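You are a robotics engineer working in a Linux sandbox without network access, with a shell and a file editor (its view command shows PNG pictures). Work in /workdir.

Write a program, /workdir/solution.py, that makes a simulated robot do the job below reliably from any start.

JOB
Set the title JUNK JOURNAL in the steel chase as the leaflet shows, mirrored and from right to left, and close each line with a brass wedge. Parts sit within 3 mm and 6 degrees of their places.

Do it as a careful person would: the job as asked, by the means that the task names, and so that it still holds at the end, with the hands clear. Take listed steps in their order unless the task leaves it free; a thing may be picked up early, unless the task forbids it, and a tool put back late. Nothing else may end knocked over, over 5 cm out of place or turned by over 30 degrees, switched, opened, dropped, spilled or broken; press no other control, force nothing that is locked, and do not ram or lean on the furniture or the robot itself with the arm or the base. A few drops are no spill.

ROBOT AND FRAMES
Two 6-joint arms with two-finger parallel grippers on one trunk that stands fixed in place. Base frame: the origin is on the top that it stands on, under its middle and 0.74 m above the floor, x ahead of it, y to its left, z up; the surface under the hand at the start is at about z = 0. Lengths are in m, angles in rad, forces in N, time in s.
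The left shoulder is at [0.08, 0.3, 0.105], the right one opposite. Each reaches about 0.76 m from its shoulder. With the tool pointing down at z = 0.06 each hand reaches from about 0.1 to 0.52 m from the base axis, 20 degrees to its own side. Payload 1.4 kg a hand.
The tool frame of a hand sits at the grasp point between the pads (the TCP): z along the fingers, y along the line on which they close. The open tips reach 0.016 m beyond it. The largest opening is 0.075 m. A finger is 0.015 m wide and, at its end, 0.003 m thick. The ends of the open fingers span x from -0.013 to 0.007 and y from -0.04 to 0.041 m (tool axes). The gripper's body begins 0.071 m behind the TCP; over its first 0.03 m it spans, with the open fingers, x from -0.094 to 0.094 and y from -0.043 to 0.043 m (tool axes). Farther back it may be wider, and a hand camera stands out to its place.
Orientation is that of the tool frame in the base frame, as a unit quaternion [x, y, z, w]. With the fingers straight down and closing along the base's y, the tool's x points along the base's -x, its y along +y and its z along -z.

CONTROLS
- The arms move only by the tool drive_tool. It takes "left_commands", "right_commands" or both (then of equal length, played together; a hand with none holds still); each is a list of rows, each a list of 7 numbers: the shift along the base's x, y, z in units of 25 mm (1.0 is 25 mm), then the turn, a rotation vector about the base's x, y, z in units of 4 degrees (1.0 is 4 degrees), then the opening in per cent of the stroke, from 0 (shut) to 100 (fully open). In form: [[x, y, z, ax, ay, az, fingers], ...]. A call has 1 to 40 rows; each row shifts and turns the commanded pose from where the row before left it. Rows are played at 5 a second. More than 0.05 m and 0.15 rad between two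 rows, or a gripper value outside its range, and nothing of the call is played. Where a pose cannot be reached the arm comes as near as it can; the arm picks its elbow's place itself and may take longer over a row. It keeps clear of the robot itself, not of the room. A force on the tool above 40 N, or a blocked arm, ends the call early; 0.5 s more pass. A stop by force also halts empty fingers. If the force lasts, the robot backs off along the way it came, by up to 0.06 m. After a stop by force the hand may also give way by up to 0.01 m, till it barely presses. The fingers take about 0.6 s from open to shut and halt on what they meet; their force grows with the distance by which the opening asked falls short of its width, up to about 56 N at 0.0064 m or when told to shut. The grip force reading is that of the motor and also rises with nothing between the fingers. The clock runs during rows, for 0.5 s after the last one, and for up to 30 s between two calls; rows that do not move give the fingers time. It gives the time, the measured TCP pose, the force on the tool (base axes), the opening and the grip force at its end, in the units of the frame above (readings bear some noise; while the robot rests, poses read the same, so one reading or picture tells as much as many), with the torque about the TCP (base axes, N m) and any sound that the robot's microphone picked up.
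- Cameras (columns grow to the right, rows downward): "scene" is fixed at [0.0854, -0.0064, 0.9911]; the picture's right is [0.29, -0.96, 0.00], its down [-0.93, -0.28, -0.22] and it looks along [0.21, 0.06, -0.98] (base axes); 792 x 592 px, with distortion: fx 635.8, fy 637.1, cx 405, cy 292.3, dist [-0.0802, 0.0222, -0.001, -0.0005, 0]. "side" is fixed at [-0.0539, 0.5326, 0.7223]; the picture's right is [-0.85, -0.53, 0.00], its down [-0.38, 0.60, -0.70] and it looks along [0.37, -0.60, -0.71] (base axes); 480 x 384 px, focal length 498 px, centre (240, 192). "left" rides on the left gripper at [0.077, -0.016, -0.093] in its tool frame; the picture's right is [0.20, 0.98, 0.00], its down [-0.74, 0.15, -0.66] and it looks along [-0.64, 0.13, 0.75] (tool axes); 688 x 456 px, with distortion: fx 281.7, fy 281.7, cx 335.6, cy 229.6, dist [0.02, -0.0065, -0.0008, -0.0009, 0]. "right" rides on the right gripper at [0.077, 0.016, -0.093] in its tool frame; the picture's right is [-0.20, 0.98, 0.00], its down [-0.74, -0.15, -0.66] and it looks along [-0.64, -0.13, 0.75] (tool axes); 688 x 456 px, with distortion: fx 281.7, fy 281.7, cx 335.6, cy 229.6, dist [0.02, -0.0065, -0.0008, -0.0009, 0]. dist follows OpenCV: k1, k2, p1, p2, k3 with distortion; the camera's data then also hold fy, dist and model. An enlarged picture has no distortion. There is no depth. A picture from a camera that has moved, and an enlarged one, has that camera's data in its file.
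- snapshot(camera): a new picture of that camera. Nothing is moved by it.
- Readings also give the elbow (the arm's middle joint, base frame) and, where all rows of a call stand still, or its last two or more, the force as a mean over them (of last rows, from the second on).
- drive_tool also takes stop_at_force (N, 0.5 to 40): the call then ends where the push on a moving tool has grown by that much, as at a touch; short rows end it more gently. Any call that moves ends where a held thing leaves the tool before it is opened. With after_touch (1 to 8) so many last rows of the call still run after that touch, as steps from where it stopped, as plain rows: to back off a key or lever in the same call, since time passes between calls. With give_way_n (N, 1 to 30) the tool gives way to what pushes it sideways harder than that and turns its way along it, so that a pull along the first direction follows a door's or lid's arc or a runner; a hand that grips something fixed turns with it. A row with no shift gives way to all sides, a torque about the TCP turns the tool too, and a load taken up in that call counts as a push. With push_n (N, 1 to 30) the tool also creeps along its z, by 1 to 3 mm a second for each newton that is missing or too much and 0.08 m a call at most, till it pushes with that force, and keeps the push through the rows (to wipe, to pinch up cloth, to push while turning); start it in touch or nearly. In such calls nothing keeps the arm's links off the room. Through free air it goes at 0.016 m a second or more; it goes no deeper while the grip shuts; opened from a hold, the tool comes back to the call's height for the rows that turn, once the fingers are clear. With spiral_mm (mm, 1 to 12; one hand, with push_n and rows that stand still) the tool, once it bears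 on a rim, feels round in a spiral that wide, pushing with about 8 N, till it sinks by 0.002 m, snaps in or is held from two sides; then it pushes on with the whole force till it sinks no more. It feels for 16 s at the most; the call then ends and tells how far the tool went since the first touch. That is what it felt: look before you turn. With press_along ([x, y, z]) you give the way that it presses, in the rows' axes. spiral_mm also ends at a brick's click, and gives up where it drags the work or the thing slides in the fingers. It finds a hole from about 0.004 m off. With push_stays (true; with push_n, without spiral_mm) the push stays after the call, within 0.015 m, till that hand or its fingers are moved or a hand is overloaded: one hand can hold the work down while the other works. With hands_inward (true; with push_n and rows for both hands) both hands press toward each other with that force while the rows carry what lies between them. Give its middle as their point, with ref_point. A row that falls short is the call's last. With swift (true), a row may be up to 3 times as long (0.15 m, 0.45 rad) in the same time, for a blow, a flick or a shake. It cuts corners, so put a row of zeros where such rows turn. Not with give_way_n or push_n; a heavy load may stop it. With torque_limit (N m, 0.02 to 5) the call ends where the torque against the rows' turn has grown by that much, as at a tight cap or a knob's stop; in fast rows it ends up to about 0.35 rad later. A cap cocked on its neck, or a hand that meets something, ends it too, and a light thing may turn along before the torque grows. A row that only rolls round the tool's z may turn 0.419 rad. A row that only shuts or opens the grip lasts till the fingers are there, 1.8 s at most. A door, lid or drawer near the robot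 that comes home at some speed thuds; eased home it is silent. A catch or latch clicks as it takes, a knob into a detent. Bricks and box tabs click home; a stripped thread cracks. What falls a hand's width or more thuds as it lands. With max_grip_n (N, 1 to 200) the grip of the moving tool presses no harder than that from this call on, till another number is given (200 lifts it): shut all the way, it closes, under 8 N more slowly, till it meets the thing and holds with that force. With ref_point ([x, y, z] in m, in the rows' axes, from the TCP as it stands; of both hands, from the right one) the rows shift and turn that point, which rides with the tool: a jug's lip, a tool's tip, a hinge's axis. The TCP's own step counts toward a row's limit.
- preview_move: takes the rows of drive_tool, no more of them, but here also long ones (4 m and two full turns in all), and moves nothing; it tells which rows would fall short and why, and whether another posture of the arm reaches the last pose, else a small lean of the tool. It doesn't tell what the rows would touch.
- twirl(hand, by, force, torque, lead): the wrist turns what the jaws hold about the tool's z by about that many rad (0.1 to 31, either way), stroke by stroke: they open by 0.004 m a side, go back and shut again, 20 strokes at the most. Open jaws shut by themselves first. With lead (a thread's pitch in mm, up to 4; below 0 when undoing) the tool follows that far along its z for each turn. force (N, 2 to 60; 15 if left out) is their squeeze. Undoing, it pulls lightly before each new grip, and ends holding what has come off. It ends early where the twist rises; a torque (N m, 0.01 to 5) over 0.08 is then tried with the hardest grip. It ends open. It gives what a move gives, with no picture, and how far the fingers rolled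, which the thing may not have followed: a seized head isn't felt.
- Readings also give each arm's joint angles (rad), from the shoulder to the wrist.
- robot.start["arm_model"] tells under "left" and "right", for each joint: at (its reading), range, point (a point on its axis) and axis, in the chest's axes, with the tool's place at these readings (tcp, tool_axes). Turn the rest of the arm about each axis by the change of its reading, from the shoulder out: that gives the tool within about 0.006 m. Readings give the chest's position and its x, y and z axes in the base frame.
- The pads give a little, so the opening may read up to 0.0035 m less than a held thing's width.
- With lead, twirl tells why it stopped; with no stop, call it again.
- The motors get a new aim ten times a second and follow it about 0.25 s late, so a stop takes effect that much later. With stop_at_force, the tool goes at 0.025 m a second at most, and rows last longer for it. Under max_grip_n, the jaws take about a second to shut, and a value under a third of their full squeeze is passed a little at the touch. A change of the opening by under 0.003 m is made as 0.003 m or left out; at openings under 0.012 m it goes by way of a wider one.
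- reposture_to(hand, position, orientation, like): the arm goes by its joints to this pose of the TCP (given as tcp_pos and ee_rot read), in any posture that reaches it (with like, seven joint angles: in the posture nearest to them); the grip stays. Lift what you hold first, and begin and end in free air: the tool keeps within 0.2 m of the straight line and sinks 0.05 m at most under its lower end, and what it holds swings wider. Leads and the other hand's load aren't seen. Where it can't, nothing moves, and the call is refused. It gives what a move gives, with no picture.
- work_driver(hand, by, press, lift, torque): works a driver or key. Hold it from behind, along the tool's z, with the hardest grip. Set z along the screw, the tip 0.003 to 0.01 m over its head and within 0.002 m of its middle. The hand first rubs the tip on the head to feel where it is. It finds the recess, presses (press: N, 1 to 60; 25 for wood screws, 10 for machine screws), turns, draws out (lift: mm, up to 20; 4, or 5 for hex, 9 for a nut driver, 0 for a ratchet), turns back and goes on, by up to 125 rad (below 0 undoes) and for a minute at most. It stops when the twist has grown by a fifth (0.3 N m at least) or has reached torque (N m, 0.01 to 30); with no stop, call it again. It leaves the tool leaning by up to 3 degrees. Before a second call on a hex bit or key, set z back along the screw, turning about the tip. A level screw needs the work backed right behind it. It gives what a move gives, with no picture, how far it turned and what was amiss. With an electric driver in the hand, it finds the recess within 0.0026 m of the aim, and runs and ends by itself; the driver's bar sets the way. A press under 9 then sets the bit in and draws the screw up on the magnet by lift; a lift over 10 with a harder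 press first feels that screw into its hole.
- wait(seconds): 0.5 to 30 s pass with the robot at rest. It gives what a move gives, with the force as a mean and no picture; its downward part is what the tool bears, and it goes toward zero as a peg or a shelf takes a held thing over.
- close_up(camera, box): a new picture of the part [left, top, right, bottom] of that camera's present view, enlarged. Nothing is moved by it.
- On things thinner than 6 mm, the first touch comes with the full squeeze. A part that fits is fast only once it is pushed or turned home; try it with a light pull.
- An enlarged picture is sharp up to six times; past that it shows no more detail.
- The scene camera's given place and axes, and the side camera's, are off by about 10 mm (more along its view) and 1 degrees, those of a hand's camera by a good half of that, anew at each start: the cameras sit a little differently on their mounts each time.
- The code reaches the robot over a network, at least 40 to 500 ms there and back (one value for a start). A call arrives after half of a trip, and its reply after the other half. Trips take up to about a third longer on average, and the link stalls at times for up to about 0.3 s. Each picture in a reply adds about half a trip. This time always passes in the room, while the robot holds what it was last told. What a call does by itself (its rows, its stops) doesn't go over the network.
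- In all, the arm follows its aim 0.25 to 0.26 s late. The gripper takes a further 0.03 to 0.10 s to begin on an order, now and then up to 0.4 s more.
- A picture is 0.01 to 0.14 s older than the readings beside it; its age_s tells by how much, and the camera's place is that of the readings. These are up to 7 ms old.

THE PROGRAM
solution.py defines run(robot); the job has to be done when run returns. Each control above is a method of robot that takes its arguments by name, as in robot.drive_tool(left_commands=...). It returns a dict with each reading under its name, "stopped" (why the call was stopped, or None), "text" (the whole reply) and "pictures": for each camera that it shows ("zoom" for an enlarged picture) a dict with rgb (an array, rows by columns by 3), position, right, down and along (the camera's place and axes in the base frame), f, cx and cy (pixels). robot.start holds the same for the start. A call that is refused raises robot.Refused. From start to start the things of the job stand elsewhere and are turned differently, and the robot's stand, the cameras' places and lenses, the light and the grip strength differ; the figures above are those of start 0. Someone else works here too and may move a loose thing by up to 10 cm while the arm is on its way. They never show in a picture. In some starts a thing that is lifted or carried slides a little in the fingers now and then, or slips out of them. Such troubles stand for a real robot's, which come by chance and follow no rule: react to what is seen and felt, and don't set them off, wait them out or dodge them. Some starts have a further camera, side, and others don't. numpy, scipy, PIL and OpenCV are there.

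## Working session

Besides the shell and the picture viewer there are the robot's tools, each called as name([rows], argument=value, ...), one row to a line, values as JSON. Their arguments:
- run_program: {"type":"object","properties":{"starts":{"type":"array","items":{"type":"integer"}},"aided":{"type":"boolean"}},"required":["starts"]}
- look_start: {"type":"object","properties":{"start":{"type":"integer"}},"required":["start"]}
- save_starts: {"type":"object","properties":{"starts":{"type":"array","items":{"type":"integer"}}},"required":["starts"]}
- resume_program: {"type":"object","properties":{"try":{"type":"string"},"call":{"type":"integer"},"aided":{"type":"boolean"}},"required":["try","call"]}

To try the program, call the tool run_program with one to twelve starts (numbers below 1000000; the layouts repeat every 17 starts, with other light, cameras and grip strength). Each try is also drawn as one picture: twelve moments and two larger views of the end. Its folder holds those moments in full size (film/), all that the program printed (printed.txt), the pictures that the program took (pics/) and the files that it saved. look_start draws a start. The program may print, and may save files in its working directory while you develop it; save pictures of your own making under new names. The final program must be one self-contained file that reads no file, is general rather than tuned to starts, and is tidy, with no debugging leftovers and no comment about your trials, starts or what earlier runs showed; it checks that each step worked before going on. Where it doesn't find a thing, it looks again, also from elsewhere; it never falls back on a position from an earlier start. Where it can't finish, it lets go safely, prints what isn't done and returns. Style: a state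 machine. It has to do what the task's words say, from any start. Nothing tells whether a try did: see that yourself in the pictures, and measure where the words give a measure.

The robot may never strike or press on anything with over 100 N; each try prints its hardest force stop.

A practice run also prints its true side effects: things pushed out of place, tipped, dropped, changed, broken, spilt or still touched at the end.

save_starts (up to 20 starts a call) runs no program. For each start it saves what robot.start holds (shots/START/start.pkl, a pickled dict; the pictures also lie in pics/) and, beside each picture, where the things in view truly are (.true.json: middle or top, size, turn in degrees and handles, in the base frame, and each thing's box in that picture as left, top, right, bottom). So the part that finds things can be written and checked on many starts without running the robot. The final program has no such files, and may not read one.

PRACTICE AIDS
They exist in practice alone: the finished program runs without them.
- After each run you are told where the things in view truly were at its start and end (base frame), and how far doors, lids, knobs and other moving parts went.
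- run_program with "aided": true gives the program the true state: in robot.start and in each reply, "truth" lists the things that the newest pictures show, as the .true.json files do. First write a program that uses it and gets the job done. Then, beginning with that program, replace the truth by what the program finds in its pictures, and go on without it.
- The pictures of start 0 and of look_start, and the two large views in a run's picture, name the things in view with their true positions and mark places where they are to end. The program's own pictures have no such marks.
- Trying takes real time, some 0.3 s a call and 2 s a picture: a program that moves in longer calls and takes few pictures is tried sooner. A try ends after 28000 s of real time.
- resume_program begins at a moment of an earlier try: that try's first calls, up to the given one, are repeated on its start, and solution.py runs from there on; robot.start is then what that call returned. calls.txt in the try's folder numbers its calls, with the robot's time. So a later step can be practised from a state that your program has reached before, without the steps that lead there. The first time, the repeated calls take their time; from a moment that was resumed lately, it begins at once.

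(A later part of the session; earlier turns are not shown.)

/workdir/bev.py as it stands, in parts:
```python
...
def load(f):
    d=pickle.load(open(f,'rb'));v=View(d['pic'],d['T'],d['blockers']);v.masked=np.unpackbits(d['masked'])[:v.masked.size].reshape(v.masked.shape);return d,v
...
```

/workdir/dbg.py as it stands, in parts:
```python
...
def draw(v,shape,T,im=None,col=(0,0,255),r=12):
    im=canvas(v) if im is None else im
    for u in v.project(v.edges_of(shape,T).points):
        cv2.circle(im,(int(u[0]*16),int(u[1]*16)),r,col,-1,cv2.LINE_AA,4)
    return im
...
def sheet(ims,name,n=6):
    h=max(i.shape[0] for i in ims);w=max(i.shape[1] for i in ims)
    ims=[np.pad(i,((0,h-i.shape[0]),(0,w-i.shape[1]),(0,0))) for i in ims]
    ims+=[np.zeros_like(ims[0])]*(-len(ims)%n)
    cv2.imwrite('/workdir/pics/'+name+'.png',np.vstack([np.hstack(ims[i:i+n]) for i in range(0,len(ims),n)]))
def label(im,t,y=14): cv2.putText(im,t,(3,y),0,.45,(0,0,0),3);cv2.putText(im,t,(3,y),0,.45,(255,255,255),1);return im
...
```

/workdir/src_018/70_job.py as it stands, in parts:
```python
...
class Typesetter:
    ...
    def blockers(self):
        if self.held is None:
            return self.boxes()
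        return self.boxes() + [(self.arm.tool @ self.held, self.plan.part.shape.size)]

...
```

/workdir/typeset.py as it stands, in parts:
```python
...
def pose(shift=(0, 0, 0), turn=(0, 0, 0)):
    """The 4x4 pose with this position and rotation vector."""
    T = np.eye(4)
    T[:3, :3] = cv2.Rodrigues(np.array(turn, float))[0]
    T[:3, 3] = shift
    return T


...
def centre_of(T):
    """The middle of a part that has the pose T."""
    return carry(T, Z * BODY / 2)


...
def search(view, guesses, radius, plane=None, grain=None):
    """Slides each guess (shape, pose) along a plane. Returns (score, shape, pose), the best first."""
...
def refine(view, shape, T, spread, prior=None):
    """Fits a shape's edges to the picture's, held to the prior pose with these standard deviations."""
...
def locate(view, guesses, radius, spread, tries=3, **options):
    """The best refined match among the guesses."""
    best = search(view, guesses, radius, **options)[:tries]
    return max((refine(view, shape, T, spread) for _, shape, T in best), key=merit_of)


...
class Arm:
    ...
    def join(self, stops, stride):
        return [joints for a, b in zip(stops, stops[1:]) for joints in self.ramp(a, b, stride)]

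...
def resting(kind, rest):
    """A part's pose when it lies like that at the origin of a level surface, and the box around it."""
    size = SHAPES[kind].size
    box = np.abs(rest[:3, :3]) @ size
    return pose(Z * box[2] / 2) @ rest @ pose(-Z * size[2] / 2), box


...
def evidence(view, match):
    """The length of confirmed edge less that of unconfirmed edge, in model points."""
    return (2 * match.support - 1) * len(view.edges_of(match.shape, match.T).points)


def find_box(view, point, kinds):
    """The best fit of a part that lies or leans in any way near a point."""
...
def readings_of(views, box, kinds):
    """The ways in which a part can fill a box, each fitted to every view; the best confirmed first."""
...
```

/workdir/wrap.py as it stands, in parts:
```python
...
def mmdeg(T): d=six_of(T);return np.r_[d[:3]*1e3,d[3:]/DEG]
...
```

```bash
cd /workdir && cat wrap.py hook.py ed.py build.sh solution_dev.py; ls runs | tail -20
```

```text
"""dev wrapper: logs states, matches and moves; saves overlays"""
import sys,time,os,pickle,traceback
sys.path.insert(0,'/workdir')
import typeset as ts, numpy as np, cv2
from typeset import MM,DEG,inv,six_of
np.set_printoptions(precision=1,suppress=True,linewidth=200)
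LOG=open('log.txt','w',buffering=1)
S=dict(job=None,n=0,t=0,view=None,calls=0,truth=None)
def log(*a): print('%6.1f'%S['t'],*a,file=LOG)
def mmdeg(T): d=six_of(T);return np.r_[d[:3]*1e3,d[3:]/DEG]
def wrap(obj,name,after=None,before=None):
    f=getattr(obj,name)
    def g(*a,**k):
        if before: before(*a,**k)
        r=f(*a,**k)
        if after: after(r,*a,**k)
        return r
    g.__name__=name
    setattr(obj,name,g)
class Robot:
    def __init__(s,r): s.r=r;s.start=r.start;s.Refused=r.Refused
    def __getattr__(s,n):
        f=getattr(s.r,n)
        def g(**k):
            r=f(**k);S['calls']+=1;S['reply']=r if 'time' in r else S.get('reply');S['t']=r.get('time',S['t'])
            if r.get('truth'): S['truth']=r['truth']
            if r.get('stopped'): log('STOPPED',r['stopped'])
            if 'heard' in r['text'] or 'sound' in r['text']: log('SOUND',[l for l in r['text'].split('\n') if 'heard' in l or 'sound' in l])
            if r.get('pictures'): S['pic']=list(r['pictures'].values())[0]
            return r
        return g
def kind(s): return 'h'+s.shape.kind if hasattr(s,'held') else getattr(s,'kind','C')
def truth_near(p):
    T=[t for t in S['truth'] or [] if 'letter' in t['name'] or 'wedge' in t['name']]
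    if not T: return ''
    t=min(T,key=lambda t:np.linalg.norm(np.array(t['centre'])-p));return 'TRUE %s %s yaw %s tilt %s'%(t['name'][6:9],t['centre'],t['yaw'],t['tilt'])
def flush():
    v=S['view']
    if v is None: return
    im=np.ascontiguousarray(v.raw['rgb'][:,:,::-1]).copy()
    best={}
    for m in v.matches:
        k=id(m.shape)
        if k not in best or ts.merit_of(m)>=ts.merit_of(best[k]): best[k]=m
    ms=sorted(best.values(),key=lambda m:-ts.merit_of(m))[:2]
    if v.state=='inspect': ms=list(best.values())
    for m,col in zip(ms,((0,0,255),)+((255,0,0),)*20):
        for u in v.project(v.edges_of(m.shape,m.T).points):
            cv2.circle(im,(int(u[0]*16),int(u[1]*16)),14,col,-1,cv2.LINE_AA,4)
    t='%d %s '%(v.n,v.state)+' '.join('%s %.2f/%.2f'%(kind(m.shape),m.support,m.seen) for m in ms[:3])
    cv2.putText(im,t,(3,18),0,.6,(0,0,0),4);cv2.putText(im,t,(3,18),0,.6,(255,255,255),1)
    cv2.imwrite('ov/%03d.jpg'%v.n,im);log('   pic',t,'call',v.call)
    if KEEP: pickle.dump(dict(tool=S['job'].arm.tool,held=S['job'].held,pic=v.raw,T=v.T,masked=np.packbits(v.masked),blockers=v.blockers,matches=[(kind(m.shape),m.T,m.support) for m in v.matches]),open('ov/%03d.pkl'%v.n,'wb'))
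    S['view']=None
KEEP=True
def looked(v,*a,**k):
    flush();S['n']+=1;v.n=S['n'];v.matches=[];v.state=S.get('state');v.raw=S['pic'];v.call=S['calls'];S['view']=v
def install():
    os.makedirs('ov',exist_ok=True)
    wrap(ts.Camera,'look',looked)
    wrap(ts,'refine',lambda m,v,*a,**k:v.matches.append(m))
    J=ts.Typesetter
    def pl(j): return ts.PLACES.index(j.place) if j.place else None
    for n in 'find_chase calibrate survey choose approach grasp carry line_up lower slide_home release set_down recover put_aside inspect finish examine'.split():
        def before(j,n=n,*a,**k):
            flush();S['state']=n;S['job']=j;log('==',n,pl(j),j.arm.side,'cpu %.0f'%time.process_time(),'call',S['calls'])
        wrap(J,n,before=before)
    def chose(r,j):
        p=j.plan
        if r and r.__name__=='approach': log('PLAN',p.part.kind,p.arm.side,'cost %.1f'%p.cost,'final' if p.is_final else 'detour to %s'%mmdeg(p.goal),'from',mmdeg(p.start),'hold',mmdeg(inv(ts.HAND_DOWN)@p.hold),'open %.0f'%(p.opening*1e3))
    wrap(J,'choose',chose)
    def stock(r,j): flush();b=j.bench;log('LOOSE',' '.join('%s%d(%d,%d,%d|%d)'%(p.kind,p.rest,*np.round(p.T[:3,3]*1e3),ts.yaw_of(p.T)/DEG) for p in b.loose),'missing',dict(b.missing),'leads',np.round(np.array(j.leads).reshape(-1,3)[:3,:2]*1e3).tolist())
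    wrap(J,'survey',stock);wrap(J,'examine',stock)
    wrap(J,'sight_chase',lambda r,j:(flush(),log('chase',r,mmdeg(j.bench.chase),'ekf',mmdeg(j.calibration.chase)[[0,1,5]],'off',j.calibration.offsets(j.arm.side)*1e3)))
    wrap(J,'sight_part',lambda r,j,p,*a,**k:(flush(),log('part',mmdeg(p.T),'hold err',mmdeg(inv(p.T@j.plan.hold)@j.arm.tool),truth_near(p.centre))))
    def was(j): S['held']=j.held
    def slip(r,j):
        ms=S['view'].matches;d=mmdeg(j.held@inv(S['held']));big=np.abs(d[:3]).max()>1.5 or np.abs(d[3:]).max()>2
        log('held',mmdeg(j.held@j.plan.hold),'kept %.2f/%.2f'%(ms[0].support,ms[0].seen),'best %.2f'%max(m.support for m in ms),'SLIP %s'%d if big else '','open %.1f'%(j.arm.opening*1e3),truth_near((j.arm.tool@j.held)[:3,3]+[0,0,.011]))
    wrap(J,'measure_slip',slip,was);wrap(J,'look_at_held',lambda r,j:S['state'] in ('carry','set_down') or log('held',mmdeg(j.held@j.plan.hold),'kept %.2f/%.2f'%r[1][2:],truth_near((j.arm.tool@j.held)[:3,3]+[0,0,.011])))
    wrap(J,'steer',lambda r,j,*a:(flush(),log('seating',mmdeg(r),'aim',mmdeg(a[-1])[:3])))
    def seat(r,b,v,p,*a): S['state'] in ('release','inspect') and log('   seat',p.kind,None if r is None else mmdeg(inv(p.T)@r)[[0,1,5]],'%.2f/%.2f'%max((m.support,m.seen) for m in v.matches[-2:]))
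    wrap(ts.Bench,'fit_seated',seat)
    wrap(J,'inspect',lambda r,j:(flush(),log('INSPECTED',' '.join('%s%s'%(p.kind,mmdeg(inv(p.T)@T)[[0,1,5]]) for p,T in j.bench.seated.items()))))
    def moved(name):
        def f(r,a,*x,**k): T=x[0] if name=='move' else x[-1];log('  ',name,'err',np.r_[(a.tool-T)[:3,3]*1e3,mmdeg(inv(T)@a.tool)[3:]],'F',np.array(S['reply'][a.side+'_force']))
        return f
    wrap(ts.Arm,'move',moved('move'),lambda *a,**k:flush());wrap(ts.Arm,'settle',moved('settle'),lambda *a,**k:flush())
    wrap(ts.Arm,'set_grip',lambda r,a,*x,**k:log('   grip %.1f force %.1f'%(a.opening*1e3,S['reply'][a.side+'_grasp_force'])))
    wrap(ts.Arm,'find_fingers',lambda r,a:log('fingers',r,mmdeg(a.bracket)))
    import builtins
    ts.print=lambda *a:(log('PRINT',*a),builtins.print(*a))
def run(robot,hook=None):
    install()
    if hook: hook()
    try: ts.run(Robot(robot))
    except Exception: log(traceback.format_exc());traceback.print_exc()
    flush();print('robot time %.0f cpu %.0f pics %d calls %d'%(S['t'],time.process_time(),S['n'],S['calls']))
"""dev only: lets parts fall on purpose to practise recovery"""
import wrap, typeset as ts, numpy as np, random
from typeset import PLACES, MM, X, raised, inv, pose, Interrupted
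def make(seed,n=4):
    def hook():
        rnd=random.Random(seed);J=ts.Typesetter
        todo={k:rnd.choice(['lift','mid','over','over','low']) for k in rnd.sample(range(13),n)}
        if not any(k in todo for k in (4,12)): todo[rnd.choice((4,12))]=rnd.choice(['mid','over'])
        wrap.log('TODO',todo)
        def drop(j,how):
            wrap.log('DROP',how,j.plan.part.kind,np.round((j.arm.tool@j.held)[:3,3]*1e3));print('test drop',how,j.plan.part.kind)
            j.arm.set_grip(40*MM);j.arm.set_grip(0);raise Interrupted('test drop')
        carry0,line0,lower0=J.carry,J.line_up,J.lower
        def carry(j):
            k=PLACES.index(j.place);how=todo.get(k)
            if how=='lift':
                del todo[k];j.travel(j.arm,raised(j.planner.above(j.arm.tool),.01));drop(j,how)
            if how=='mid':
                del todo[k];a=j.planner.above(j.arm.tool);b=j.planner.above(j.calibration.chase@j.place.T@inv(j.held))
                q=j.arm.reach(a)+(j.arm.reach(b)-j.arm.reach(a))*rnd.uniform(.3,.85)
                j.travel(j.arm,j.planner.above(j.arm.chain.forward(q)@pose(turn=X*rnd.uniform(-.3,.3))));drop(j,how)
            return carry0(j)
        def line_up(j):
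            k=PLACES.index(j.place)
            if todo.get(k)=='over': del todo[k];drop(j,'over')
            return line0(j)
        def lower(j):
            k=PLACES.index(j.place)
            if todo.get(k)=='low': del todo[k];drop(j,'low')
            return lower0(j)
        J.carry,J.line_up,J.lower=carry,line_up,lower
    return hook
def sub(path, old, new):
    path='/workdir/src/'+{'h':'10_head','s':'20_shapes','v':'30_view','c':'40_chain','a':'50_arm','p':'60_plan','b':'65_bench','j':'70_job'}[path]+'.py'
    s=open(path).read()
    assert s.count(old)==1, (path, s.count(old), old)
    open(path,'w').write(s.replace(old,new))
def cut(path, first, upto, new):
    path='/workdir/src/'+{'h':'10_head','s':'20_shapes','v':'30_view','c':'40_chain','a':'50_arm','p':'60_plan','b':'65_bench','j':'70_job'}[path]+'.py'
    s=open(path).read();assert s.count(first)==1,(first,s.count(first));a=s.index(first);b=s.index(upto,a+1) if upto else len(s)
    open(path,'w').write(s[:a]+new+s[b:])
#!/bin/bash
cd /workdir; cat src/*.py > typeset.py
import sys; sys.path.insert(0,'/workdir')
from wrap import run
023_start120
023_start122
023_start123
023_start124
023_start126
023_start127
023_start128
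023_start129
024_start130
024_start131
024_start132
024_start133
024_start134
024_start135
025_start130
025_start131
025_start132
025_start133
025_start134
025_start135
```

```bash
cd /workdir && d=$(ls -d runs/025*135); ls $d | head; grep -nE "PRINT|PLAN|LOOSE|INSPECTED|DROP" $d/log.txt | cut -c1-200 | tail -60
```

```text
calls.txt
film
film.png
log.txt
ov
pics
printed.txt
solution.py
471: 643.0 PRINT grasp: W isn't where it was seen
638: 769.2 LOOSE N3(294,59,11|-150) U0(488,203,0|59) J0(331,156,0|-45) L0(217,57,0|-78) O0(251,-66,0|20) R0(353,285,0|15) A0(488,-60,0|52) W0(235,-201,0|12) missing {'W': 1} leads [[420.0, 365.0], [47
646: 830.7 LOOSE N3(294,59,11|-150) U0(488,203,0|59) J0(331,156,0|-45) L0(217,57,0|-78) O0(251,-66,0|20) R0(353,285,0|15) A0(488,-60,0|52) W0(235,-201,0|12) missing {'W': 1} leads [[420.0, -23.0], [57
655: 868.6 LOOSE N3(294,59,11|-150) U0(488,203,0|59) J0(331,156,0|-45) L0(217,57,0|-78) O0(251,-66,0|20) R0(353,285,0|15) A0(488,-60,0|52) W0(235,-201,0|12) missing {'W': 1} leads [[355.0, 138.0], [57
660: 871.3 LOOSE N3(294,59,11|-150) U0(488,203,0|59) J0(331,156,0|-45) L0(217,57,0|-78) O0(251,-66,0|20) R0(353,285,0|15) A0(498,-77,1|50) W0(235,-201,0|12) missing {'W': 1} leads [[355.0, 138.0], [57
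665: 887.1 LOOSE N3(294,59,11|-150) U0(488,203,0|59) J0(344,145,0|-48) L0(217,57,0|-78) O0(251,-66,0|20) R0(353,285,0|15) A0(498,-77,1|50) W0(235,-201,0|12) missing {'W': 1} leads [[578.0, -33.0], [59
670: 904.5 LOOSE N3(294,59,11|-150) U0(488,203,0|59) J0(344,145,0|-48) L0(217,57,0|-78) O0(251,-66,0|20) R0(353,285,0|15) A0(498,-77,1|50) W0(235,-201,0|12) missing {'W': 1} leads [[593.0, 5.0], [270.
673: 920.2 LOOSE N3(294,59,11|-150) U0(488,203,0|59) J0(344,145,0|-48) L0(217,57,0|-78) O0(251,-66,0|20) R0(353,285,0|15) A0(498,-77,1|50) W0(235,-201,0|12) missing {'W': 1} leads [[270.0, -80.0], [42
678: 925.7 LOOSE N3(294,59,11|-150) U0(488,203,0|59) J0(344,145,0|-48) L0(217,57,0|-78) O0(258,-73,1|18) R0(353,285,0|15) A0(498,-77,1|50) W0(235,-201,0|12) missing {'W': 1} leads [[420.0, 197.0], [54
683: 942.4 LOOSE N3(294,59,11|-150) U0(488,203,0|59) J0(344,145,0|-48) L0(217,57,0|-78) O0(258,-73,1|18) R0(353,285,0|15) A0(498,-77,1|50) W0(235,-201,0|12) missing {'W': 1} leads [[545.0, 152.0], [59
687: 950.2 LOOSE N3(294,59,11|-150) U0(488,203,0|59) J0(344,145,0|-48) L0(217,57,0|-78) O0(258,-73,1|18) R0(353,285,0|15) A0(498,-77,1|50) W0(235,-201,0|12) missing {'W': 1} leads [[545.0, 152.0], [59
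692: 963.6 LOOSE N3(294,59,11|-150) U0(488,203,0|59) J0(344,145,0|-48) L0(217,57,0|-78) O0(258,-73,1|18) R0(353,285,0|15) A0(498,-77,1|50) W0(235,-201,0|12) missing {'W': 1} leads [[595.0, 77.0], [608
697: 974.4 LOOSE N3(294,59,11|-150) U0(488,203,0|59) J0(344,145,0|-48) L0(217,57,0|-78) O0(258,-73,1|18) R0(353,285,0|15) A0(498,-77,1|50) W0(235,-201,0|12) missing {'W': 1} leads [[608.0, 25.0], [608
700: 974.4 LOOSE N3(294,59,11|-150) U0(488,203,0|59) J0(344,145,0|-48) L0(217,57,0|-78) O0(258,-73,1|18) R0(353,285,0|15) A0(498,-77,1|50) W0(235,-201,0|12) missing {'W': 1} leads [[608.0, -18.0], [59
703: 989.3 LOOSE N3(294,59,11|-150) U0(488,203,0|59) J0(344,145,0|-48) L0(217,57,0|-78) O0(258,-73,1|18) R0(353,285,0|15) A0(498,-77,1|50) W0(235,-201,0|12) missing {'W': 1} leads [[598.0, -75.0], [60
708: 999.6 LOOSE N3(294,59,11|-150) U0(488,203,0|59) J0(344,145,0|-48) L0(217,57,0|-78) O0(258,-73,1|18) R0(353,285,0|15) A0(498,-77,1|50) W0(235,-201,0|12) missing {'W': 1} leads [[603.0, 112.0], [59
713:1025.0 LOOSE N3(294,59,11|-150) U0(488,203,0|59) J0(344,145,0|-48) L0(217,57,0|-78) O0(258,-73,1|18) R0(353,285,0|15) A0(498,-77,1|50) W0(235,-201,0|12) missing {'W': 1} leads [[593.0, -118.0], [6
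719:1056.5 LOOSE N3(294,59,11|-150) U0(488,203,0|59) J0(344,145,0|-48) L0(217,57,0|-78) O0(258,-73,1|18) R0(353,285,0|15) A0(498,-77,1|50) W0(235,-201,0|12) missing {'W': 1} leads [[605.0, -100.0], [2
724:1062.9 LOOSE N3(294,59,11|-150) U0(488,203,0|59) J0(344,145,0|-48) L0(217,57,0|-78) O0(258,-73,1|18) R0(353,285,0|15) A0(498,-77,1|50) W0(235,-201,0|12) missing {'W': 1} leads [[200.0, -23.0], [60
729:1074.6 LOOSE N3(294,59,11|-150) U0(488,203,0|59) J0(344,145,0|-48) L0(217,57,0|-78) O0(258,-73,1|18) R0(353,285,0|15) A0(498,-77,1|50) W0(235,-201,0|12) missing {'W': 1} leads [[605.0, 157.0], [59
735:1099.3 LOOSE N3(294,59,11|-150) U0(488,203,0|59) J0(344,145,0|-48) L0(217,57,0|-78) O0(258,-73,1|18) R0(353,285,0|15) A0(498,-77,1|50) W0(235,-201,0|12) missing {'W': 1} leads [[598.0, -138.0], [5
740:1105.7 LOOSE N3(294,59,11|-150) U0(488,203,0|59) J0(344,145,0|-48) L0(217,57,0|-78) O0(258,-73,1|18) R0(353,285,0|15) A0(498,-77,1|50) W0(235,-201,0|12) missing {'W': 1} leads [[598.0, -138.0], [5
746:1143.2 LOOSE N3(294,59,11|-150) U0(488,203,0|59) J0(344,145,0|-48) L0(217,57,0|-78) O0(258,-73,1|18) R0(353,285,0|15) A0(498,-77,1|50) W0(235,-201,0|12) missing {'W': 1} leads [[588.0, -158.0], [5
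752:1156.3 LOOSE N3(294,59,11|-150) U0(488,203,0|59) J0(344,145,0|-48) L0(217,57,0|-78) O0(258,-73,1|18) R0(353,285,0|15) A0(498,-77,1|50) W0(235,-201,0|12) missing {'W': 1} leads [[580.0, -178.0], [4
754:1156.3 PLAN W right cost 1.0 final from [ 234.8 -201.2    0.    -0.    -0.  -167.4] hold [  -1.2    0.   -27.4  -31.3   -0.  -177.3] open 41
778:1194.3 PRINT line_up: the part doesn't come in line with the slot
792:1205.0 PRINT line_up: the part doesn't come in line with the slot
806:1216.2 PRINT line_up: the part doesn't come in line with the slot
855:1256.6 INSPECTED J[ 0.9 -0.4 -0.2] U[ 1.1 -1.   0. ] N[ 1.4 -1.  -0.1] K[ 1.5 -1.  -0.1]
1020:1368.6 LOOSE N3(294,59,11|-150) U0(488,203,0|59) J0(344,145,0|-48) O0(258,-73,1|18) L0(217,57,0|-78) R0(353,285,0|15) A0(498,-77,1|50) W0(214,-124,1|-150) missing {'W': 1} leads [[421.0, 365.0], 
1028:1429.2 LOOSE N3(294,59,11|-150) U0(488,203,0|59) J0(344,145,0|-48) O0(258,-73,1|18) L0(217,57,0|-78) R0(353,285,0|15) A0(498,-77,1|50) W0(214,-124,1|-150) missing {'W': 1} leads [[420.0, -23.0], 
1036:1465.3 LOOSE N3(294,59,11|-150) U0(488,203,0|59) J0(344,145,0|-48) O0(258,-73,1|18) L0(217,57,0|-78) R0(353,285,0|15) A0(498,-77,1|50) W0(214,-124,1|-150) missing {'W': 1} leads [[578.0, -33.0], 
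1041:1470.4 LOOSE N3(294,59,11|-150) U0(488,203,0|59) J0(344,145,0|-48) O0(258,-73,1|18) L0(217,57,0|-78) R0(353,285,0|15) A0(498,-77,1|50) W0(214,-124,1|-150) missing {'W': 1} leads [[593.0, 5.0], [4
1044:1486.1 LOOSE N3(294,59,11|-150) U0(488,203,0|59) J0(344,145,0|-48) O0(258,-73,1|18) L0(217,57,0|-78) R0(353,285,0|15) A0(498,-77,1|50) W0(214,-124,1|-150) missing {'W': 1} leads [[420.0, 197.0], 
1049:1496.2 LOOSE N3(294,59,11|-150) U0(488,203,0|59) J0(344,145,0|-48) O0(258,-73,1|18) L0(217,57,0|-78) R0(353,285,0|15) A0(498,-77,1|50) W0(214,-124,1|-150) missing {'W': 1} leads [[546.0, 152.0], 
1053:1503.9 LOOSE N3(294,59,11|-150) U0(488,203,0|59) J0(344,145,0|-48) O0(258,-73,1|18) L0(217,57,0|-78) R0(353,285,0|15) A0(498,-77,1|50) W0(214,-124,1|-150) missing {'W': 1} leads [[546.0, 152.0], 
1058:1517.7 LOOSE N3(294,59,11|-150) U0(488,203,0|59) J0(344,145,0|-48) O0(258,-73,1|18) L0(217,57,0|-78) R0(353,285,0|15) A0(498,-77,1|50) W0(214,-124,1|-150) missing {'W': 1} leads [[596.0, 77.0], [
1063:1528.4 LOOSE N3(294,59,11|-150) U0(488,203,0|59) J0(344,145,0|-48) O0(258,-73,1|18) L0(217,57,0|-78) R0(353,285,0|15) A0(498,-77,1|50) W0(214,-124,1|-150) missing {'W': 1} leads [[608.0, -18.0], 
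1066:1543.3 LOOSE N3(294,59,11|-150) U0(488,203,0|59) J0(344,145,0|-48) O0(258,-73,1|18) L0(217,57,0|-78) R0(353,285,0|15) A0(498,-77,1|50) W0(214,-124,1|-150) missing {'W': 1} leads [[598.0, -75.0], 
1071:1553.7 LOOSE N3(294,59,11|-150) U0(488,203,0|59) J0(344,145,0|-48) O0(258,-73,1|18) L0(217,57,0|-78) R0(353,285,0|15) A0(498,-77,1|50) W0(214,-124,1|-150) missing {'W': 1} leads [[545.0, -143.0],
1076:1571.9 LOOSE N3(294,59,11|-150) U0(488,203,0|59) J0(344,145,0|-48) O0(258,-73,1|18) L0(217,57,0|-78) R0(353,285,0|15) A0(498,-77,1|50) W0(214,-124,1|-150) missing {'W': 1} leads [[603.0, 112.0], 
1079:1577.8 LOOSE N3(294,59,11|-150) U0(488,203,0|59) J0(344,145,0|-48) O0(258,-73,1|18) L0(217,57,0|-78) R0(353,285,0|15) A0(498,-77,1|50) W0(214,-124,1|-150) missing {'W': 1} leads [[582.0, -90.0], 
1084:1588.0 LOOSE N3(294,59,11|-150) U0(488,203,0|59) J0(344,145,0|-48) O0(258,-73,1|18) L0(217,57,0|-78) R0(353,285,0|15) A0(498,-77,1|50) W0(214,-124,1|-150) missing {'W': 1} leads [[603.0, 112.0], 
1089:1613.4 LOOSE N3(294,59,11|-150) U0(488,203,0|59) J0(344,145,0|-48) O0(258,-73,1|18) L0(217,57,0|-78) R0(353,285,0|15) A0(498,-77,1|50) W0(214,-124,1|-150) missing {'W': 1} leads [[593.0, -118.0],
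1095:1645.2 LOOSE N3(294,59,11|-150) U0(488,203,0|59) J0(344,145,0|-48) O0(258,-73,1|18) L0(217,57,0|-78) R0(353,285,0|15) A0(498,-77,1|50) W0(214,-124,1|-150) W0(620,-118,2|174) missing {} leads [[60
1097:1660.6 PLAN W left cost 0.4 final from [ 214.2 -124.     1.3   -2.3   -0.4 -150. ] hold [  7.4   0.  -27.4   0.  -20.    0. ] open 41
1121:1696.3 PRINT line_up: the part doesn't come in line with the slot
1135:1706.8 PRINT line_up: the part doesn't come in line with the slot
1149:1717.3 PRINT line_up: the part doesn't come in line with the slot
1193:1769.6 INSPECTED J[ 0.8 -0.4 -0.4] U[ 1.1 -1.  -0.2] N[ 1.3 -1.  -0.1] K[ 1.5 -1.  -0.2]
1195:1778.3 PLAN W left cost 0.7 final from [ 215.6 -119.7    3.1   -0.5    1.9   -0.3] hold [   3.2    0.   -26.6   15.7    0.  -179.3] open 41
1216:1817.8 PRINT line_up: the part doesn't come in line with the slot
1230:1827.8 PRINT line_up: the part doesn't come in line with the slot
1244:1838.0 PRINT line_up: the part doesn't come in line with the slot
1288:1894.3 INSPECTED J[ 0.9 -0.3 -0.3] U[ 1.1 -0.9 -0.7] N[ 1.4 -0.9 -0.5] K[ 1.7 -0.9 -0.4]
1290:1902.9 PLAN W left cost 0.8 final from [ 216.8 -119.7    2.4    0.7   -0.9    0.2] hold [  7.3   0.  -27.1   0.  -10.    0. ] open 41
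1314:1942.1 PRINT line_up: the part doesn't come in line with the slot
1328:1952.6 PRINT line_up: the part doesn't come in line with the slot
1342:1962.9 PRINT line_up: the part doesn't come in line with the slot
1356:1992.1 PRINT Not set: W of JUNK, J of JOURNAL, O of JOURNAL, U of JOURNAL, R of JOURNAL, N of JOURNAL, A of JOURNAL, L of JOURNAL, W of JOURNAL
```

```bash
cd /workdir && d=$(ls -d runs/025*135); sed -n '425,475p;636,656p;1019,1036p' $d/log.txt | cut -c1-210; cat bev.py | head -20
```

```text
 551.0    pic 165 survey W 0.36/1.00 call 302
 551.0    pic 166 survey W 0.27/1.00 L 0.14/1.00 call 303
 551.0    pic 167 survey W 0.48/1.00 call 304
 551.0    pic 168 survey C 0.94/0.92 call 305
 551.0    pic 169 survey  call 306
 551.0    pic 170 survey W 0.79/1.00 L 0.34/1.00 call 307
 551.0    pic 171 survey W 0.58/0.79 J 0.37/0.87 call 308
 551.0    pic 172 survey W 0.43/0.95 L 0.28/1.00 call 309
 551.0    pic 173 survey W 0.80/1.00 J 0.52/1.00 call 310
 551.0    pic 174 survey W 0.54/1.00 J 0.34/1.00 call 311
 551.0    pic 175 survey W 0.41/1.00 L 0.21/1.00 call 312
 551.0    pic 176 survey W 0.72/0.85 L 0.41/1.00 call 313
 551.0    pic 177 survey W 0.55/1.00 call 314
 551.0    pic 178 survey W 0.57/1.00 A 0.29/1.00 call 315
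 551.0    pic 179 survey W 0.47/1.00 L 0.31/1.00 call 316
 551.0    pic 180 survey W 0.72/1.18 L 0.40/1.00 call 317
 551.0    pic 181 survey W 0.62/1.00 R 0.35/1.00 call 318
 551.0    pic 182 survey W 0.51/1.00 K 0.35/1.00 call 319
 551.0    pic 183 survey W 0.56/1.00 L 0.35/1.00 call 320
 551.0    pic 184 survey W 0.72/1.17 U 0.33/1.00 call 321
 551.0    pic 185 survey W 0.58/1.00 L 0.33/1.16 call 322
 551.0    pic 186 survey W 0.63/0.85 J 0.45/1.00 call 323
 551.0    pic 187 survey W 0.74/1.00 L 0.61/1.00 call 324
 551.0 LOOSE N3(294,59,11|-150) U0(488,203,0|59) J0(331,156,0|-45) L0(206,61,0|-76) O0(251,-66,0|20) R0(353,285,0|15) W0(235,-201,0|12) A0(488,-60,0|52) missing {'W': 1} leads [[421.0, 365.0], [478.0, 370.0], [
 551.0 == choose 4 right cpu 122 call 324
 551.0 == examine 4 left cpu 122 call 324
 592.0    grip 75.0 force 0.1
 592.0    pic 188 examine  call 327
 602.7    pic 189 examine W 0.95/0.94 L 0.45/0.58 call 328
 607.3    pic 190 examine W 0.98/1.00 call 330
 613.7    pic 191 examine W 0.89/0.82 call 332
 613.7    pic 192 examine W 0.93/1.00 call 334
 613.7 LOOSE N3(294,59,11|-150) U0(488,203,0|59) J0(331,156,0|-45) L0(206,61,0|-76) O0(251,-66,0|20) R0(353,285,0|15) W0(235,-201,0|12) A0(488,-60,0|52) W0(416,15,12|-108) missing {} leads [[420.0, -23.0], [578
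 613.7 == choose 4 left cpu 132 call 334
 624.4 PLAN W right cost 7.1 detour to [250.  124.2   0.    0.    0.    0. ] from [415.7  14.8  12.3  19.1  18.6  70. ] hold [  8.    0.  -27.2   0.  -30.    0. ] open 30
 624.4 == approach 4 right cpu 132 call 337
 632.3    pic 193 approach C 0.96/0.45 call 339
 632.3 chase True [386.7 -21.5   0.3   0.7   0.2 -97.3] ekf [387.9 -22.6 -97.3] off [-31.6   4.7   5.9  46.  -29.6  23.2]
 632.3    pic 194 approach W 0.90/0.66 call 340
 632.3 part [415.1  16.4  13.2  19.1  19.7  70.3] hold err [-12.3  14.4 -34.9   1.3  -1.2   0.2] TRUE wed [0.426, 0.017, 0.023] yaw 73.0 tilt 25
 632.3 == grasp 4 right cpu 132 call 340
 634.1    move err [-0.2 -0.6  1.4  0.2 -0.3  0. ] F [0.7 0.6 0.2]
 637.6    settle err [ 1.4  0.6  2.3  0.  -0.3 -0.3] F [-0.3  0.   0.3]
 637.6    pic 195 grasp W 0.96/0.66 call 343
 637.6 part [415.5  15.8  13.7  18.8  20.   70.3] hold err [ -9.3   8.5 -17.1  -0.   -0.6  -0.3] TRUE wed [0.426, 0.017, 0.023] yaw 73.0 tilt 25
 643.0    settle err [ 0.3  1.4  0.7 -0.2 -0.5 -0.1] F [0.1 0.8 2.3]
 643.0 PRINT grasp: W isn't where it was seen
 643.0    pic 196 grasp W 0.28/0.59 call 345
 643.0 == survey 4 right cpu 132 call 345
 645.1    move err [ 0.1 -1.6 -0.4 -0.1 -0.1  0.2] F [-4.4 -1.3 -1.2]
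 652.9    pic 197 survey C 0.98/0.91 call 348
 769.2    pic 358 survey W 0.49/1.00 call 515
 769.2    pic 359 survey W 0.51/1.00 call 516
 769.2 LOOSE N3(294,59,11|-150) U0(488,203,0|59) J0(331,156,0|-45) L0(217,57,0|-78) O0(251,-66,0|20) R0(353,285,0|15) A0(488,-60,0|52) W0(235,-201,0|12) missing {'W': 1} leads [[420.0, 365.0], [478.0, 370.0], [
 769.2 == choose 4 right cpu 247 call 516
 769.2 == examine 4 left cpu 247 call 516
 809.8    pic 360 examine  call 519
 819.9    pic 361 examine W 0.92/0.43 call 520
 824.4    pic 362 examine W 0.63/0.54 call 522
 830.7    pic 363 examine W 0.65/0.52 call 524
 830.7    pic 364 examine W 0.69/0.65 call 526
 830.7 LOOSE N3(294,59,11|-150) U0(488,203,0|59) J0(331,156,0|-45) L0(217,57,0|-78) O0(251,-66,0|20) R0(353,285,0|15) A0(488,-60,0|52) W0(235,-201,0|12) missing {'W': 1} leads [[420.0, -23.0], [578.0, -33.0], [
 830.7 == choose 4 left cpu 257 call 526
 830.7 == examine 4 right cpu 257 call 526
 849.2    grip 75.0 force 0.1
 849.2    pic 365 examine  call 530
 857.7    pic 366 examine W 1.00/0.26 K 0.00/0.00 call 531
 863.1    pic 367 examine W 0.31/0.19 call 533
 868.6    pic 368 examine W 0.94/0.16 call 535
 868.6    pic 369 examine  call 537
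 868.6 LOOSE N3(294,59,11|-150) U0(488,203,0|59) J0(331,156,0|-45) L0(217,57,0|-78) O0(251,-66,0|20) R0(353,285,0|15) A0(488,-60,0|52) W0(235,-201,0|12) missing {'W': 1} leads [[355.0, 138.0], [578.0, -33.0], [
 868.6 == choose 4 right cpu 262 call 537
1368.6    pic 591 survey W 0.47/1.00 call 845
1368.6 LOOSE N3(294,59,11|-150) U0(488,203,0|59) J0(344,145,0|-48) O0(258,-73,1|18) L0(217,57,0|-78) R0(353,285,0|15) A0(498,-77,1|50) W0(214,-124,1|-150) missing {'W': 1} leads [[421.0, 365.0], [478.0, 370.0],
1368.6 == choose 4 right cpu 424 call 845
1368.6 == examine 4 left cpu 424 call 845
1408.2    pic 592 examine  call 848
1418.1    pic 593 examine W 0.85/0.60 J 0.50/0.64 call 849
1423.1    pic 594 examine W 0.56/0.78 call 851
1429.2    pic 595 examine W 0.58/0.75 call 853
1429.2    pic 596 examine W 0.55/0.71 call 855
1429.2 LOOSE N3(294,59,11|-150) U0(488,203,0|59) J0(344,145,0|-48) O0(258,-73,1|18) L0(217,57,0|-78) R0(353,285,0|15) A0(498,-77,1|50) W0(214,-124,1|-150) missing {'W': 1} leads [[420.0, -23.0], [578.0, -33.0],
1429.2 == choose 4 left cpu 433 call 855
1429.2 == examine 4 right cpu 433 call 855
1446.0    pic 597 examine  call 858
1454.4    pic 598 examine W 1.00/0.26 A 0.73/0.15 call 859
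1459.8    pic 599 examine W 0.28/0.20 call 861
1465.3    pic 600 examine W 1.00/0.18 call 863
1465.3    pic 601 examine W 0.45/0.18 call 865
1465.3 LOOSE N3(294,59,11|-150) U0(488,203,0|59) J0(344,145,0|-48) O0(258,-73,1|18) L0(217,57,0|-78) R0(353,285,0|15) A0(498,-77,1|50) W0(214,-124,1|-150) missing {'W': 1} leads [[578.0, -33.0], [593.0, 5.0], [
from dbg import *
import pickle,glob,random
from scipy.optimize import least_squares
def load(f):
    d=pickle.load(open(f,'rb'));v=View(d['pic'],d['T'],d['blockers']);v.masked=np.unpackbits(d['masked'])[:v.masked.size].reshape(v.masked.shape);return d,v
if __name__=='__main__':
  random.seed(1);fs=glob.glob('runs/019_start10[2567]/ov/*.pkl');random.shuffle(fs);D=[]
  P0,A0,_=CHASE.edges
  grp=np.where(np.abs(P0[:,0])>.1,0,np.where(np.abs(P0[:,1])>.06,1,np.where(np.abs(A0[:,0])>.5,2,np.where(P0[:,1]>0,3,4))))
  N=np.cross(A0,Z)*np.where(grp<2,1,-1)[:,None]
  for f in fs:
    d,v=load(f);m=[m for m in d['matches'] if m[0]=='C']
    if not m or v.eye[2]>.4: continue
    _,T,s=max(m,key=lambda m:m[2])
    if s<.65: continue
    pts=carry(T,P0);keep=v.shows(pts)&v.unblocked(pts)
    if keep.sum()<120: continue
    e=Outline(pts[keep],A0[keep]@T[:3,:3].T,CHASE.edges.side[keep]@T[:3,:3].T)
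    sc=v.pixels_per_metre(T[:3,3]);t,n,ok=nearest_edges(v,e,'brightness',max(2.5,.9e-3*sc))
    idx=np.nonzero(keep)[0][ok];v.rgb=None;v.masked=None;D.append((v,T,idx,t[ok],n[ok]))
```

```bash
cd /workdir && python ovm.py start135:361,362,363,364,593,594; cat ovm.py | head -20; cat dbg.py | head -30
```

```text
import sys,cv2,glob
from dbg import sheet
ims=[]
for a in sys.argv[1:]:
    r,ns=a.split(':');run=sorted(glob.glob('runs/*'+r))[-1]
    ims+=[cv2.imread('%s/ov/%03d.jpg'%(run,int(n))) for n in ns.split(',')]
n=2 if len(ims)<=4 else 3
w=688 if n==2 else 600
ims=[cv2.resize(i,(w,int(w*456/688)),interpolation=cv2.INTER_AREA) for i in ims]
sheet(ims,'ov',min(n,len(ims)))
import cv2, numpy as np
from typeset import *
np.set_printoptions(precision=2,suppress=True,linewidth=170)
def canvas(v): return np.ascontiguousarray(v.rgb[:,:,::-1].clip(0,255).astype(np.uint8))
def draw(v,shape,T,im=None,col=(0,0,255),r=12):
    im=canvas(v) if im is None else im
    for u in v.project(v.edges_of(shape,T).points):
        cv2.circle(im,(int(u[0]*16),int(u[1]*16)),r,col,-1,cv2.LINE_AA,4)
    return im
def crop(v,im,p,half=.03,out=240):
    u=v.project(p);h=half*v.pixels_per_metre(np.array(p));s=out/(2*h)
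    return cv2.warpAffine(im,np.array([[s,0,out/2-s*u[0]],[0,s,out/2-s*u[1]]]),(out,out),flags=cv2.INTER_AREA)
def sheet(ims,name,n=6):
    h=max(i.shape[0] for i in ims);w=max(i.shape[1] for i in ims)
    ims=[np.pad(i,((0,h-i.shape[0]),(0,w-i.shape[1]),(0,0))) for i in ims]
    ims+=[np.zeros_like(ims[0])]*(-len(ims)%n)
    cv2.imwrite('/workdir/pics/'+name+'.png',np.vstack([np.hstack(ims[i:i+n]) for i in range(0,len(ims),n)]))
def label(im,t,y=14): cv2.putText(im,t,(3,y),0,.45,(0,0,0),3);cv2.putText(im,t,(3,y),0,.45,(255,255,255),1);return im
def kind_of(t): return 'W' if 'wedge' in t['name'] else t['name'].split()[1].upper() if 'letter' in t['name'] else None
def true_pose(t): return pose([t['centre'][0],t['centre'][1],0],Z*t['yaw']*DEG)
def mmdeg(T): d=six_of(T);return np.r_[d[:3]*1e3,d[3:]/DEG]
```

View /workdir/pics/ov.png

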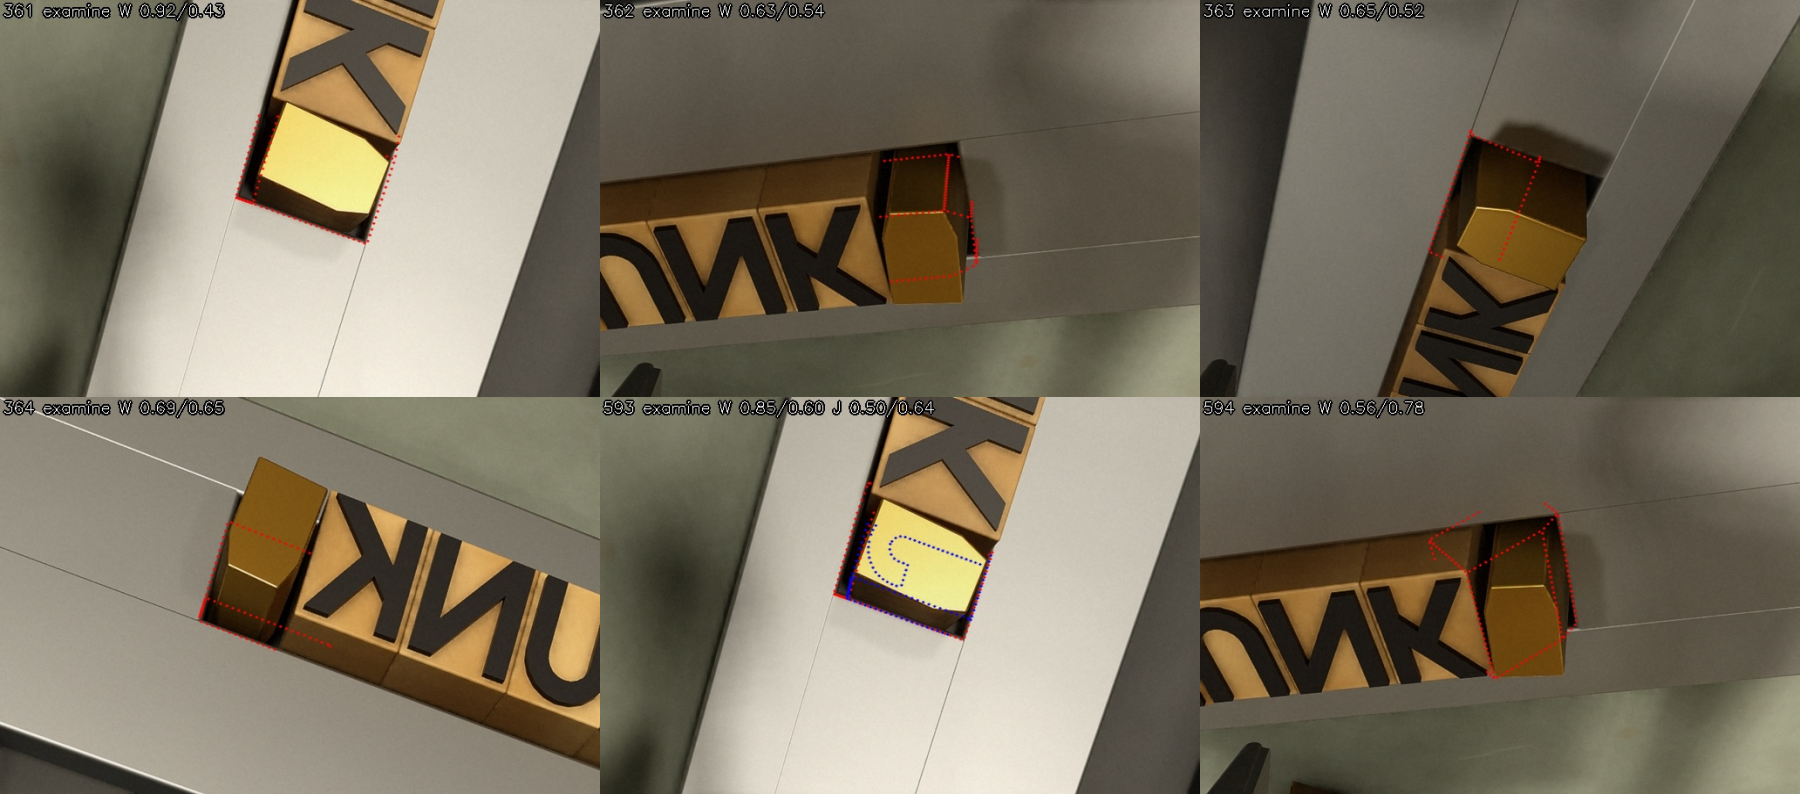

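```bash
cd /workdir && cat > t1.py <<'E'
from bev import *
import time
r=glob.glob('runs/025*135')[0]
for ns in ((361,362,363,364),(593,594,595,596)):
    D=[load('%s/ov/%03d.pkl'%(r,n)) for n in ns];views=[v for d,v in D]
    # point = centre of the picture at the height
    for z in (10.85,18.85,24,27):
        v=views[0];ray=v.T[:3,:3]@np.r_[(v.size/2-v.centre)/v.focal,1];p=v.eye+ray*(0.0108-v.eye[2])/ray[2];p[2]=z*MM
        t=time.time();b=find_box(v,p,'W')
        rd=readings_of(views,b,'W')[0]
        print(ns[0],z,p*1e3,'box',mmdeg(b.T),'%.2f/%.2f'%b[2:],'|',' '.join('%.2f/%.2f'%m[2:] for m in rd),np.round(centre_of(rd[-1].T)*1e3),'%.1fs'%(time.time()-t))
E
python t1.py; grep -n "start133" -l runs/025*133/log.txt; d=$(ls -d runs/025*133); grep -nE "pic 38[0-9]|pic 39[0-3]" $d/log.txt | cut -c1-120
```

```text
361 10.85 [423.03  14.18  10.85] box [422.75  11.54   4.08   5.42   3.75 -97.3 ] 0.76/0.80 | 0.36/1.00 0.86/0.80 0.82/0.71 0.65/0.91 [422.  14.  24.] 5.5s
361 18.85 [423.03  14.18  18.85] box [419.46  -2.19  18.81 -74.41 -84.18 -79.32] 0.92/0.43 | 0.63/0.95 0.62/0.86 0.66/0.92 0.60/0.91 [425.  11.  21.] 5.3s
361 24 [423.03  14.18  24.  ] box [422.87  13.21  12.89   7.15   5.28 -97.13] 0.77/1.00 | 0.42/1.00 0.84/0.76 0.56/0.97 0.65/0.92 [422.  14.  24.] 5.4s
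361 27 [423.03  14.18  27.  ] box [422.88  13.22  12.8    7.35   5.4  -97.19] 0.78/1.00 | 0.65/1.00 0.57/1.00 0.60/0.95 0.67/1.00 [420.  14.  26.] 5.3s
593 10.85 [422.89  14.17  10.85] box [419.78  -3.22  12.82 -76.72  69.78  50.95] 0.86/0.58 | 0.70/0.69 0.65/0.60 0.61/0.67 0.62/0.53 [418.   9.  11.] 4.9s
593 18.85 [422.89  14.17  18.85] box [423.48  16.72  17.69  36.98 -42.73  76.71] 0.78/0.83 | 0.60/1.00 0.46/0.85 0.54/0.97 0.37/0.90 [419.  12.  29.] 5.0s
593 24 [422.89  14.17  24.  ] box [422.97   6.61  13.11  -9.61   6.91  82.46] 0.83/0.60 | 0.68/0.51 0.50/0.95 0.86/0.72 0.52/0.77 [427.  10.  19.] 5.1s
593 27 [422.89  14.17  27.  ] box [423.07  13.14  12.74   7.24   5.67 -97.16] 0.75/1.00 | 0.67/1.00 0.60/1.00 0.63/0.93 0.67/1.00 [423.  13.  28.] 5.2s
1326:1461.0    pic 380 survey W 0.35/1.00 call 779
1327:1461.0    pic 381 survey W 0.31/1.00 call 780
1328:1461.0    pic 382 survey W 0.26/1.00 call 781
1329:1461.0    pic 383 survey C 0.99/0.73 call 782
1330:1461.0    pic 384 survey  call 783
1334:1478.6    pic 385 examine  call 785
1335:1478.6    pic 386 examine  call 787
1339:1481.9    pic 387 examine  call 789
1340:1489.8    pic 388 examine W 0.84/1.00 call 790
1341:1496.5    pic 389 examine W 0.83/1.00 call 792
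1342:1502.8    pic 390 examine W 0.92/0.64 call 794
1343:1502.8    pic 391 examine W 0.90/1.00 call 796
1347:1512.2    pic 392 examine  call 798
1348:1512.2    pic 393 examine  call 800
```

```bash
cd /workdir && cat > t1.py <<'E'
from bev import *
import time
r=glob.glob('runs/025*135')[0];ims=[]
for ns in ((361,362,363,364),):
    D=[load('%s/ov/%03d.pkl'%(r,n)) for n in ns];views=[v for d,v in D]
    for v in views:
        wall=v.blockers[-len(WALLS):];C0=wall[0][0]@inv(WALLS[0][0])
        m=refine(v,CHASE,C0,[3*MM]*3+[.5*DEG]*3);print('chase',mmdeg(inv(C0)@m.T),m[2:])
        C=m.T
        for s in (1,-1):
            T=C@PLACES[4].T@resting('W',pose(turn=X*s*np.pi/2))[0]
            mm=locate(v,[(SHAPES['W'],T)],6*MM,ANYHOW,plane=pose(centre_of(T)))
            sc=search(v,[(SHAPES['W'],T)],6*MM,pose(centre_of(T)))[0][0]
            print(s,mmdeg(inv(T)@mm.T),'%.2f/%.2f'%mm[2:],'ev %.0f'%evidence(v,mm),'score %.2f'%sc, np.round(centre_of(mm.T)*1e3))
            ims.append(cv2.resize(label(draw(v,mm.shape,mm.T),'%.2f'%mm.support),(450,298)))
        p=centre_of(T);b=find_box(v,p,'W');print('   box',mmdeg(inv(T)@b.T),b[2:],'ev %.0f'%evidence(v,b))
sheet(ims,'ov',4)
E
python t1.py
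```

```text
chase [ 2.44 -1.41 -0.59  0.02 -0.06 -0.27] (np.float64(0.6097560975609756), 0.1971153846153846)
1 [ 5.63  1.68  1.19  0.68 -4.75 -1.89] 0.44/1.00 ev -17 score 0.40 [420.   6.  22.]
-1 [-0.65  4.04 -0.77  0.21  4.79  1.66] 0.67/0.89 ev 42 score 0.42 [421.  10.  16.]
   box [ 12.76   0.07  10.56 -63.52 -69.74  51.62] (np.float64(0.9152542372881356), 0.4306569343065693) ev 78
chase [ 0.4  -0.61 -0.75 -0.01 -0.02 -0.1 ] (np.float64(0.5238095238095238), 0.05048076923076923)
1 [-0.68 -1.48 -0.15  0.87  3.95  0.3 ] 0.72/0.79 ev 51 score 0.67 [423.  13.  18.]
-1 [-1.25  0.9  -0.8  -1.39  5.24  0.48] 0.88/0.80 ev 114 score 0.68 [422.  13.  19.]
   box [  -1.24    1.08   -0.8    -8.2    -0.17 -179.52] (np.float64(0.8552631578947368), 0.7958115183246073) ev 108
chase [ 0.   -0.83 -0.58 -0.01 -0.02 -0.12] (np.float64(0.9090909090909091), 0.10576923076923077)
1 [-6.05  4.27  1.68 -0.77  1.13 -1.94] 0.55/0.78 ev 13 score 0.48 [421.  19.  24.]
-1 [-2.83  0.09 -1.   -0.85  4.32  0.65] 0.82/0.71 ev 76 score 0.53 [421.  15.  20.]
   box [  6.4   -6.6    7.72  80.58 -57.23 -64.53] (np.float64(0.6666666666666666), 1.0) ev 48
chase [-0.07  2.39 -0.22  0.07  0.09 -0.13] (np.float64(0.8983050847457628), 0.14182692307692307)
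1 [ 0.33 12.9   6.28  5.36 -3.17 -1.33] 0.69/1.00 ev 42 score 0.65 [419.  14.  32.]
-1 [-1.14 -5.41 -4.73 -2.85  3.64  3.  ] 0.63/0.94 ev 38 score 0.58 [421.  14.  25.]
   box [  -0.81   -5.87   -3.54   -8.97    8.68 -179.18] (np.float64(0.7307692307692307), 1.0) ev 72
```

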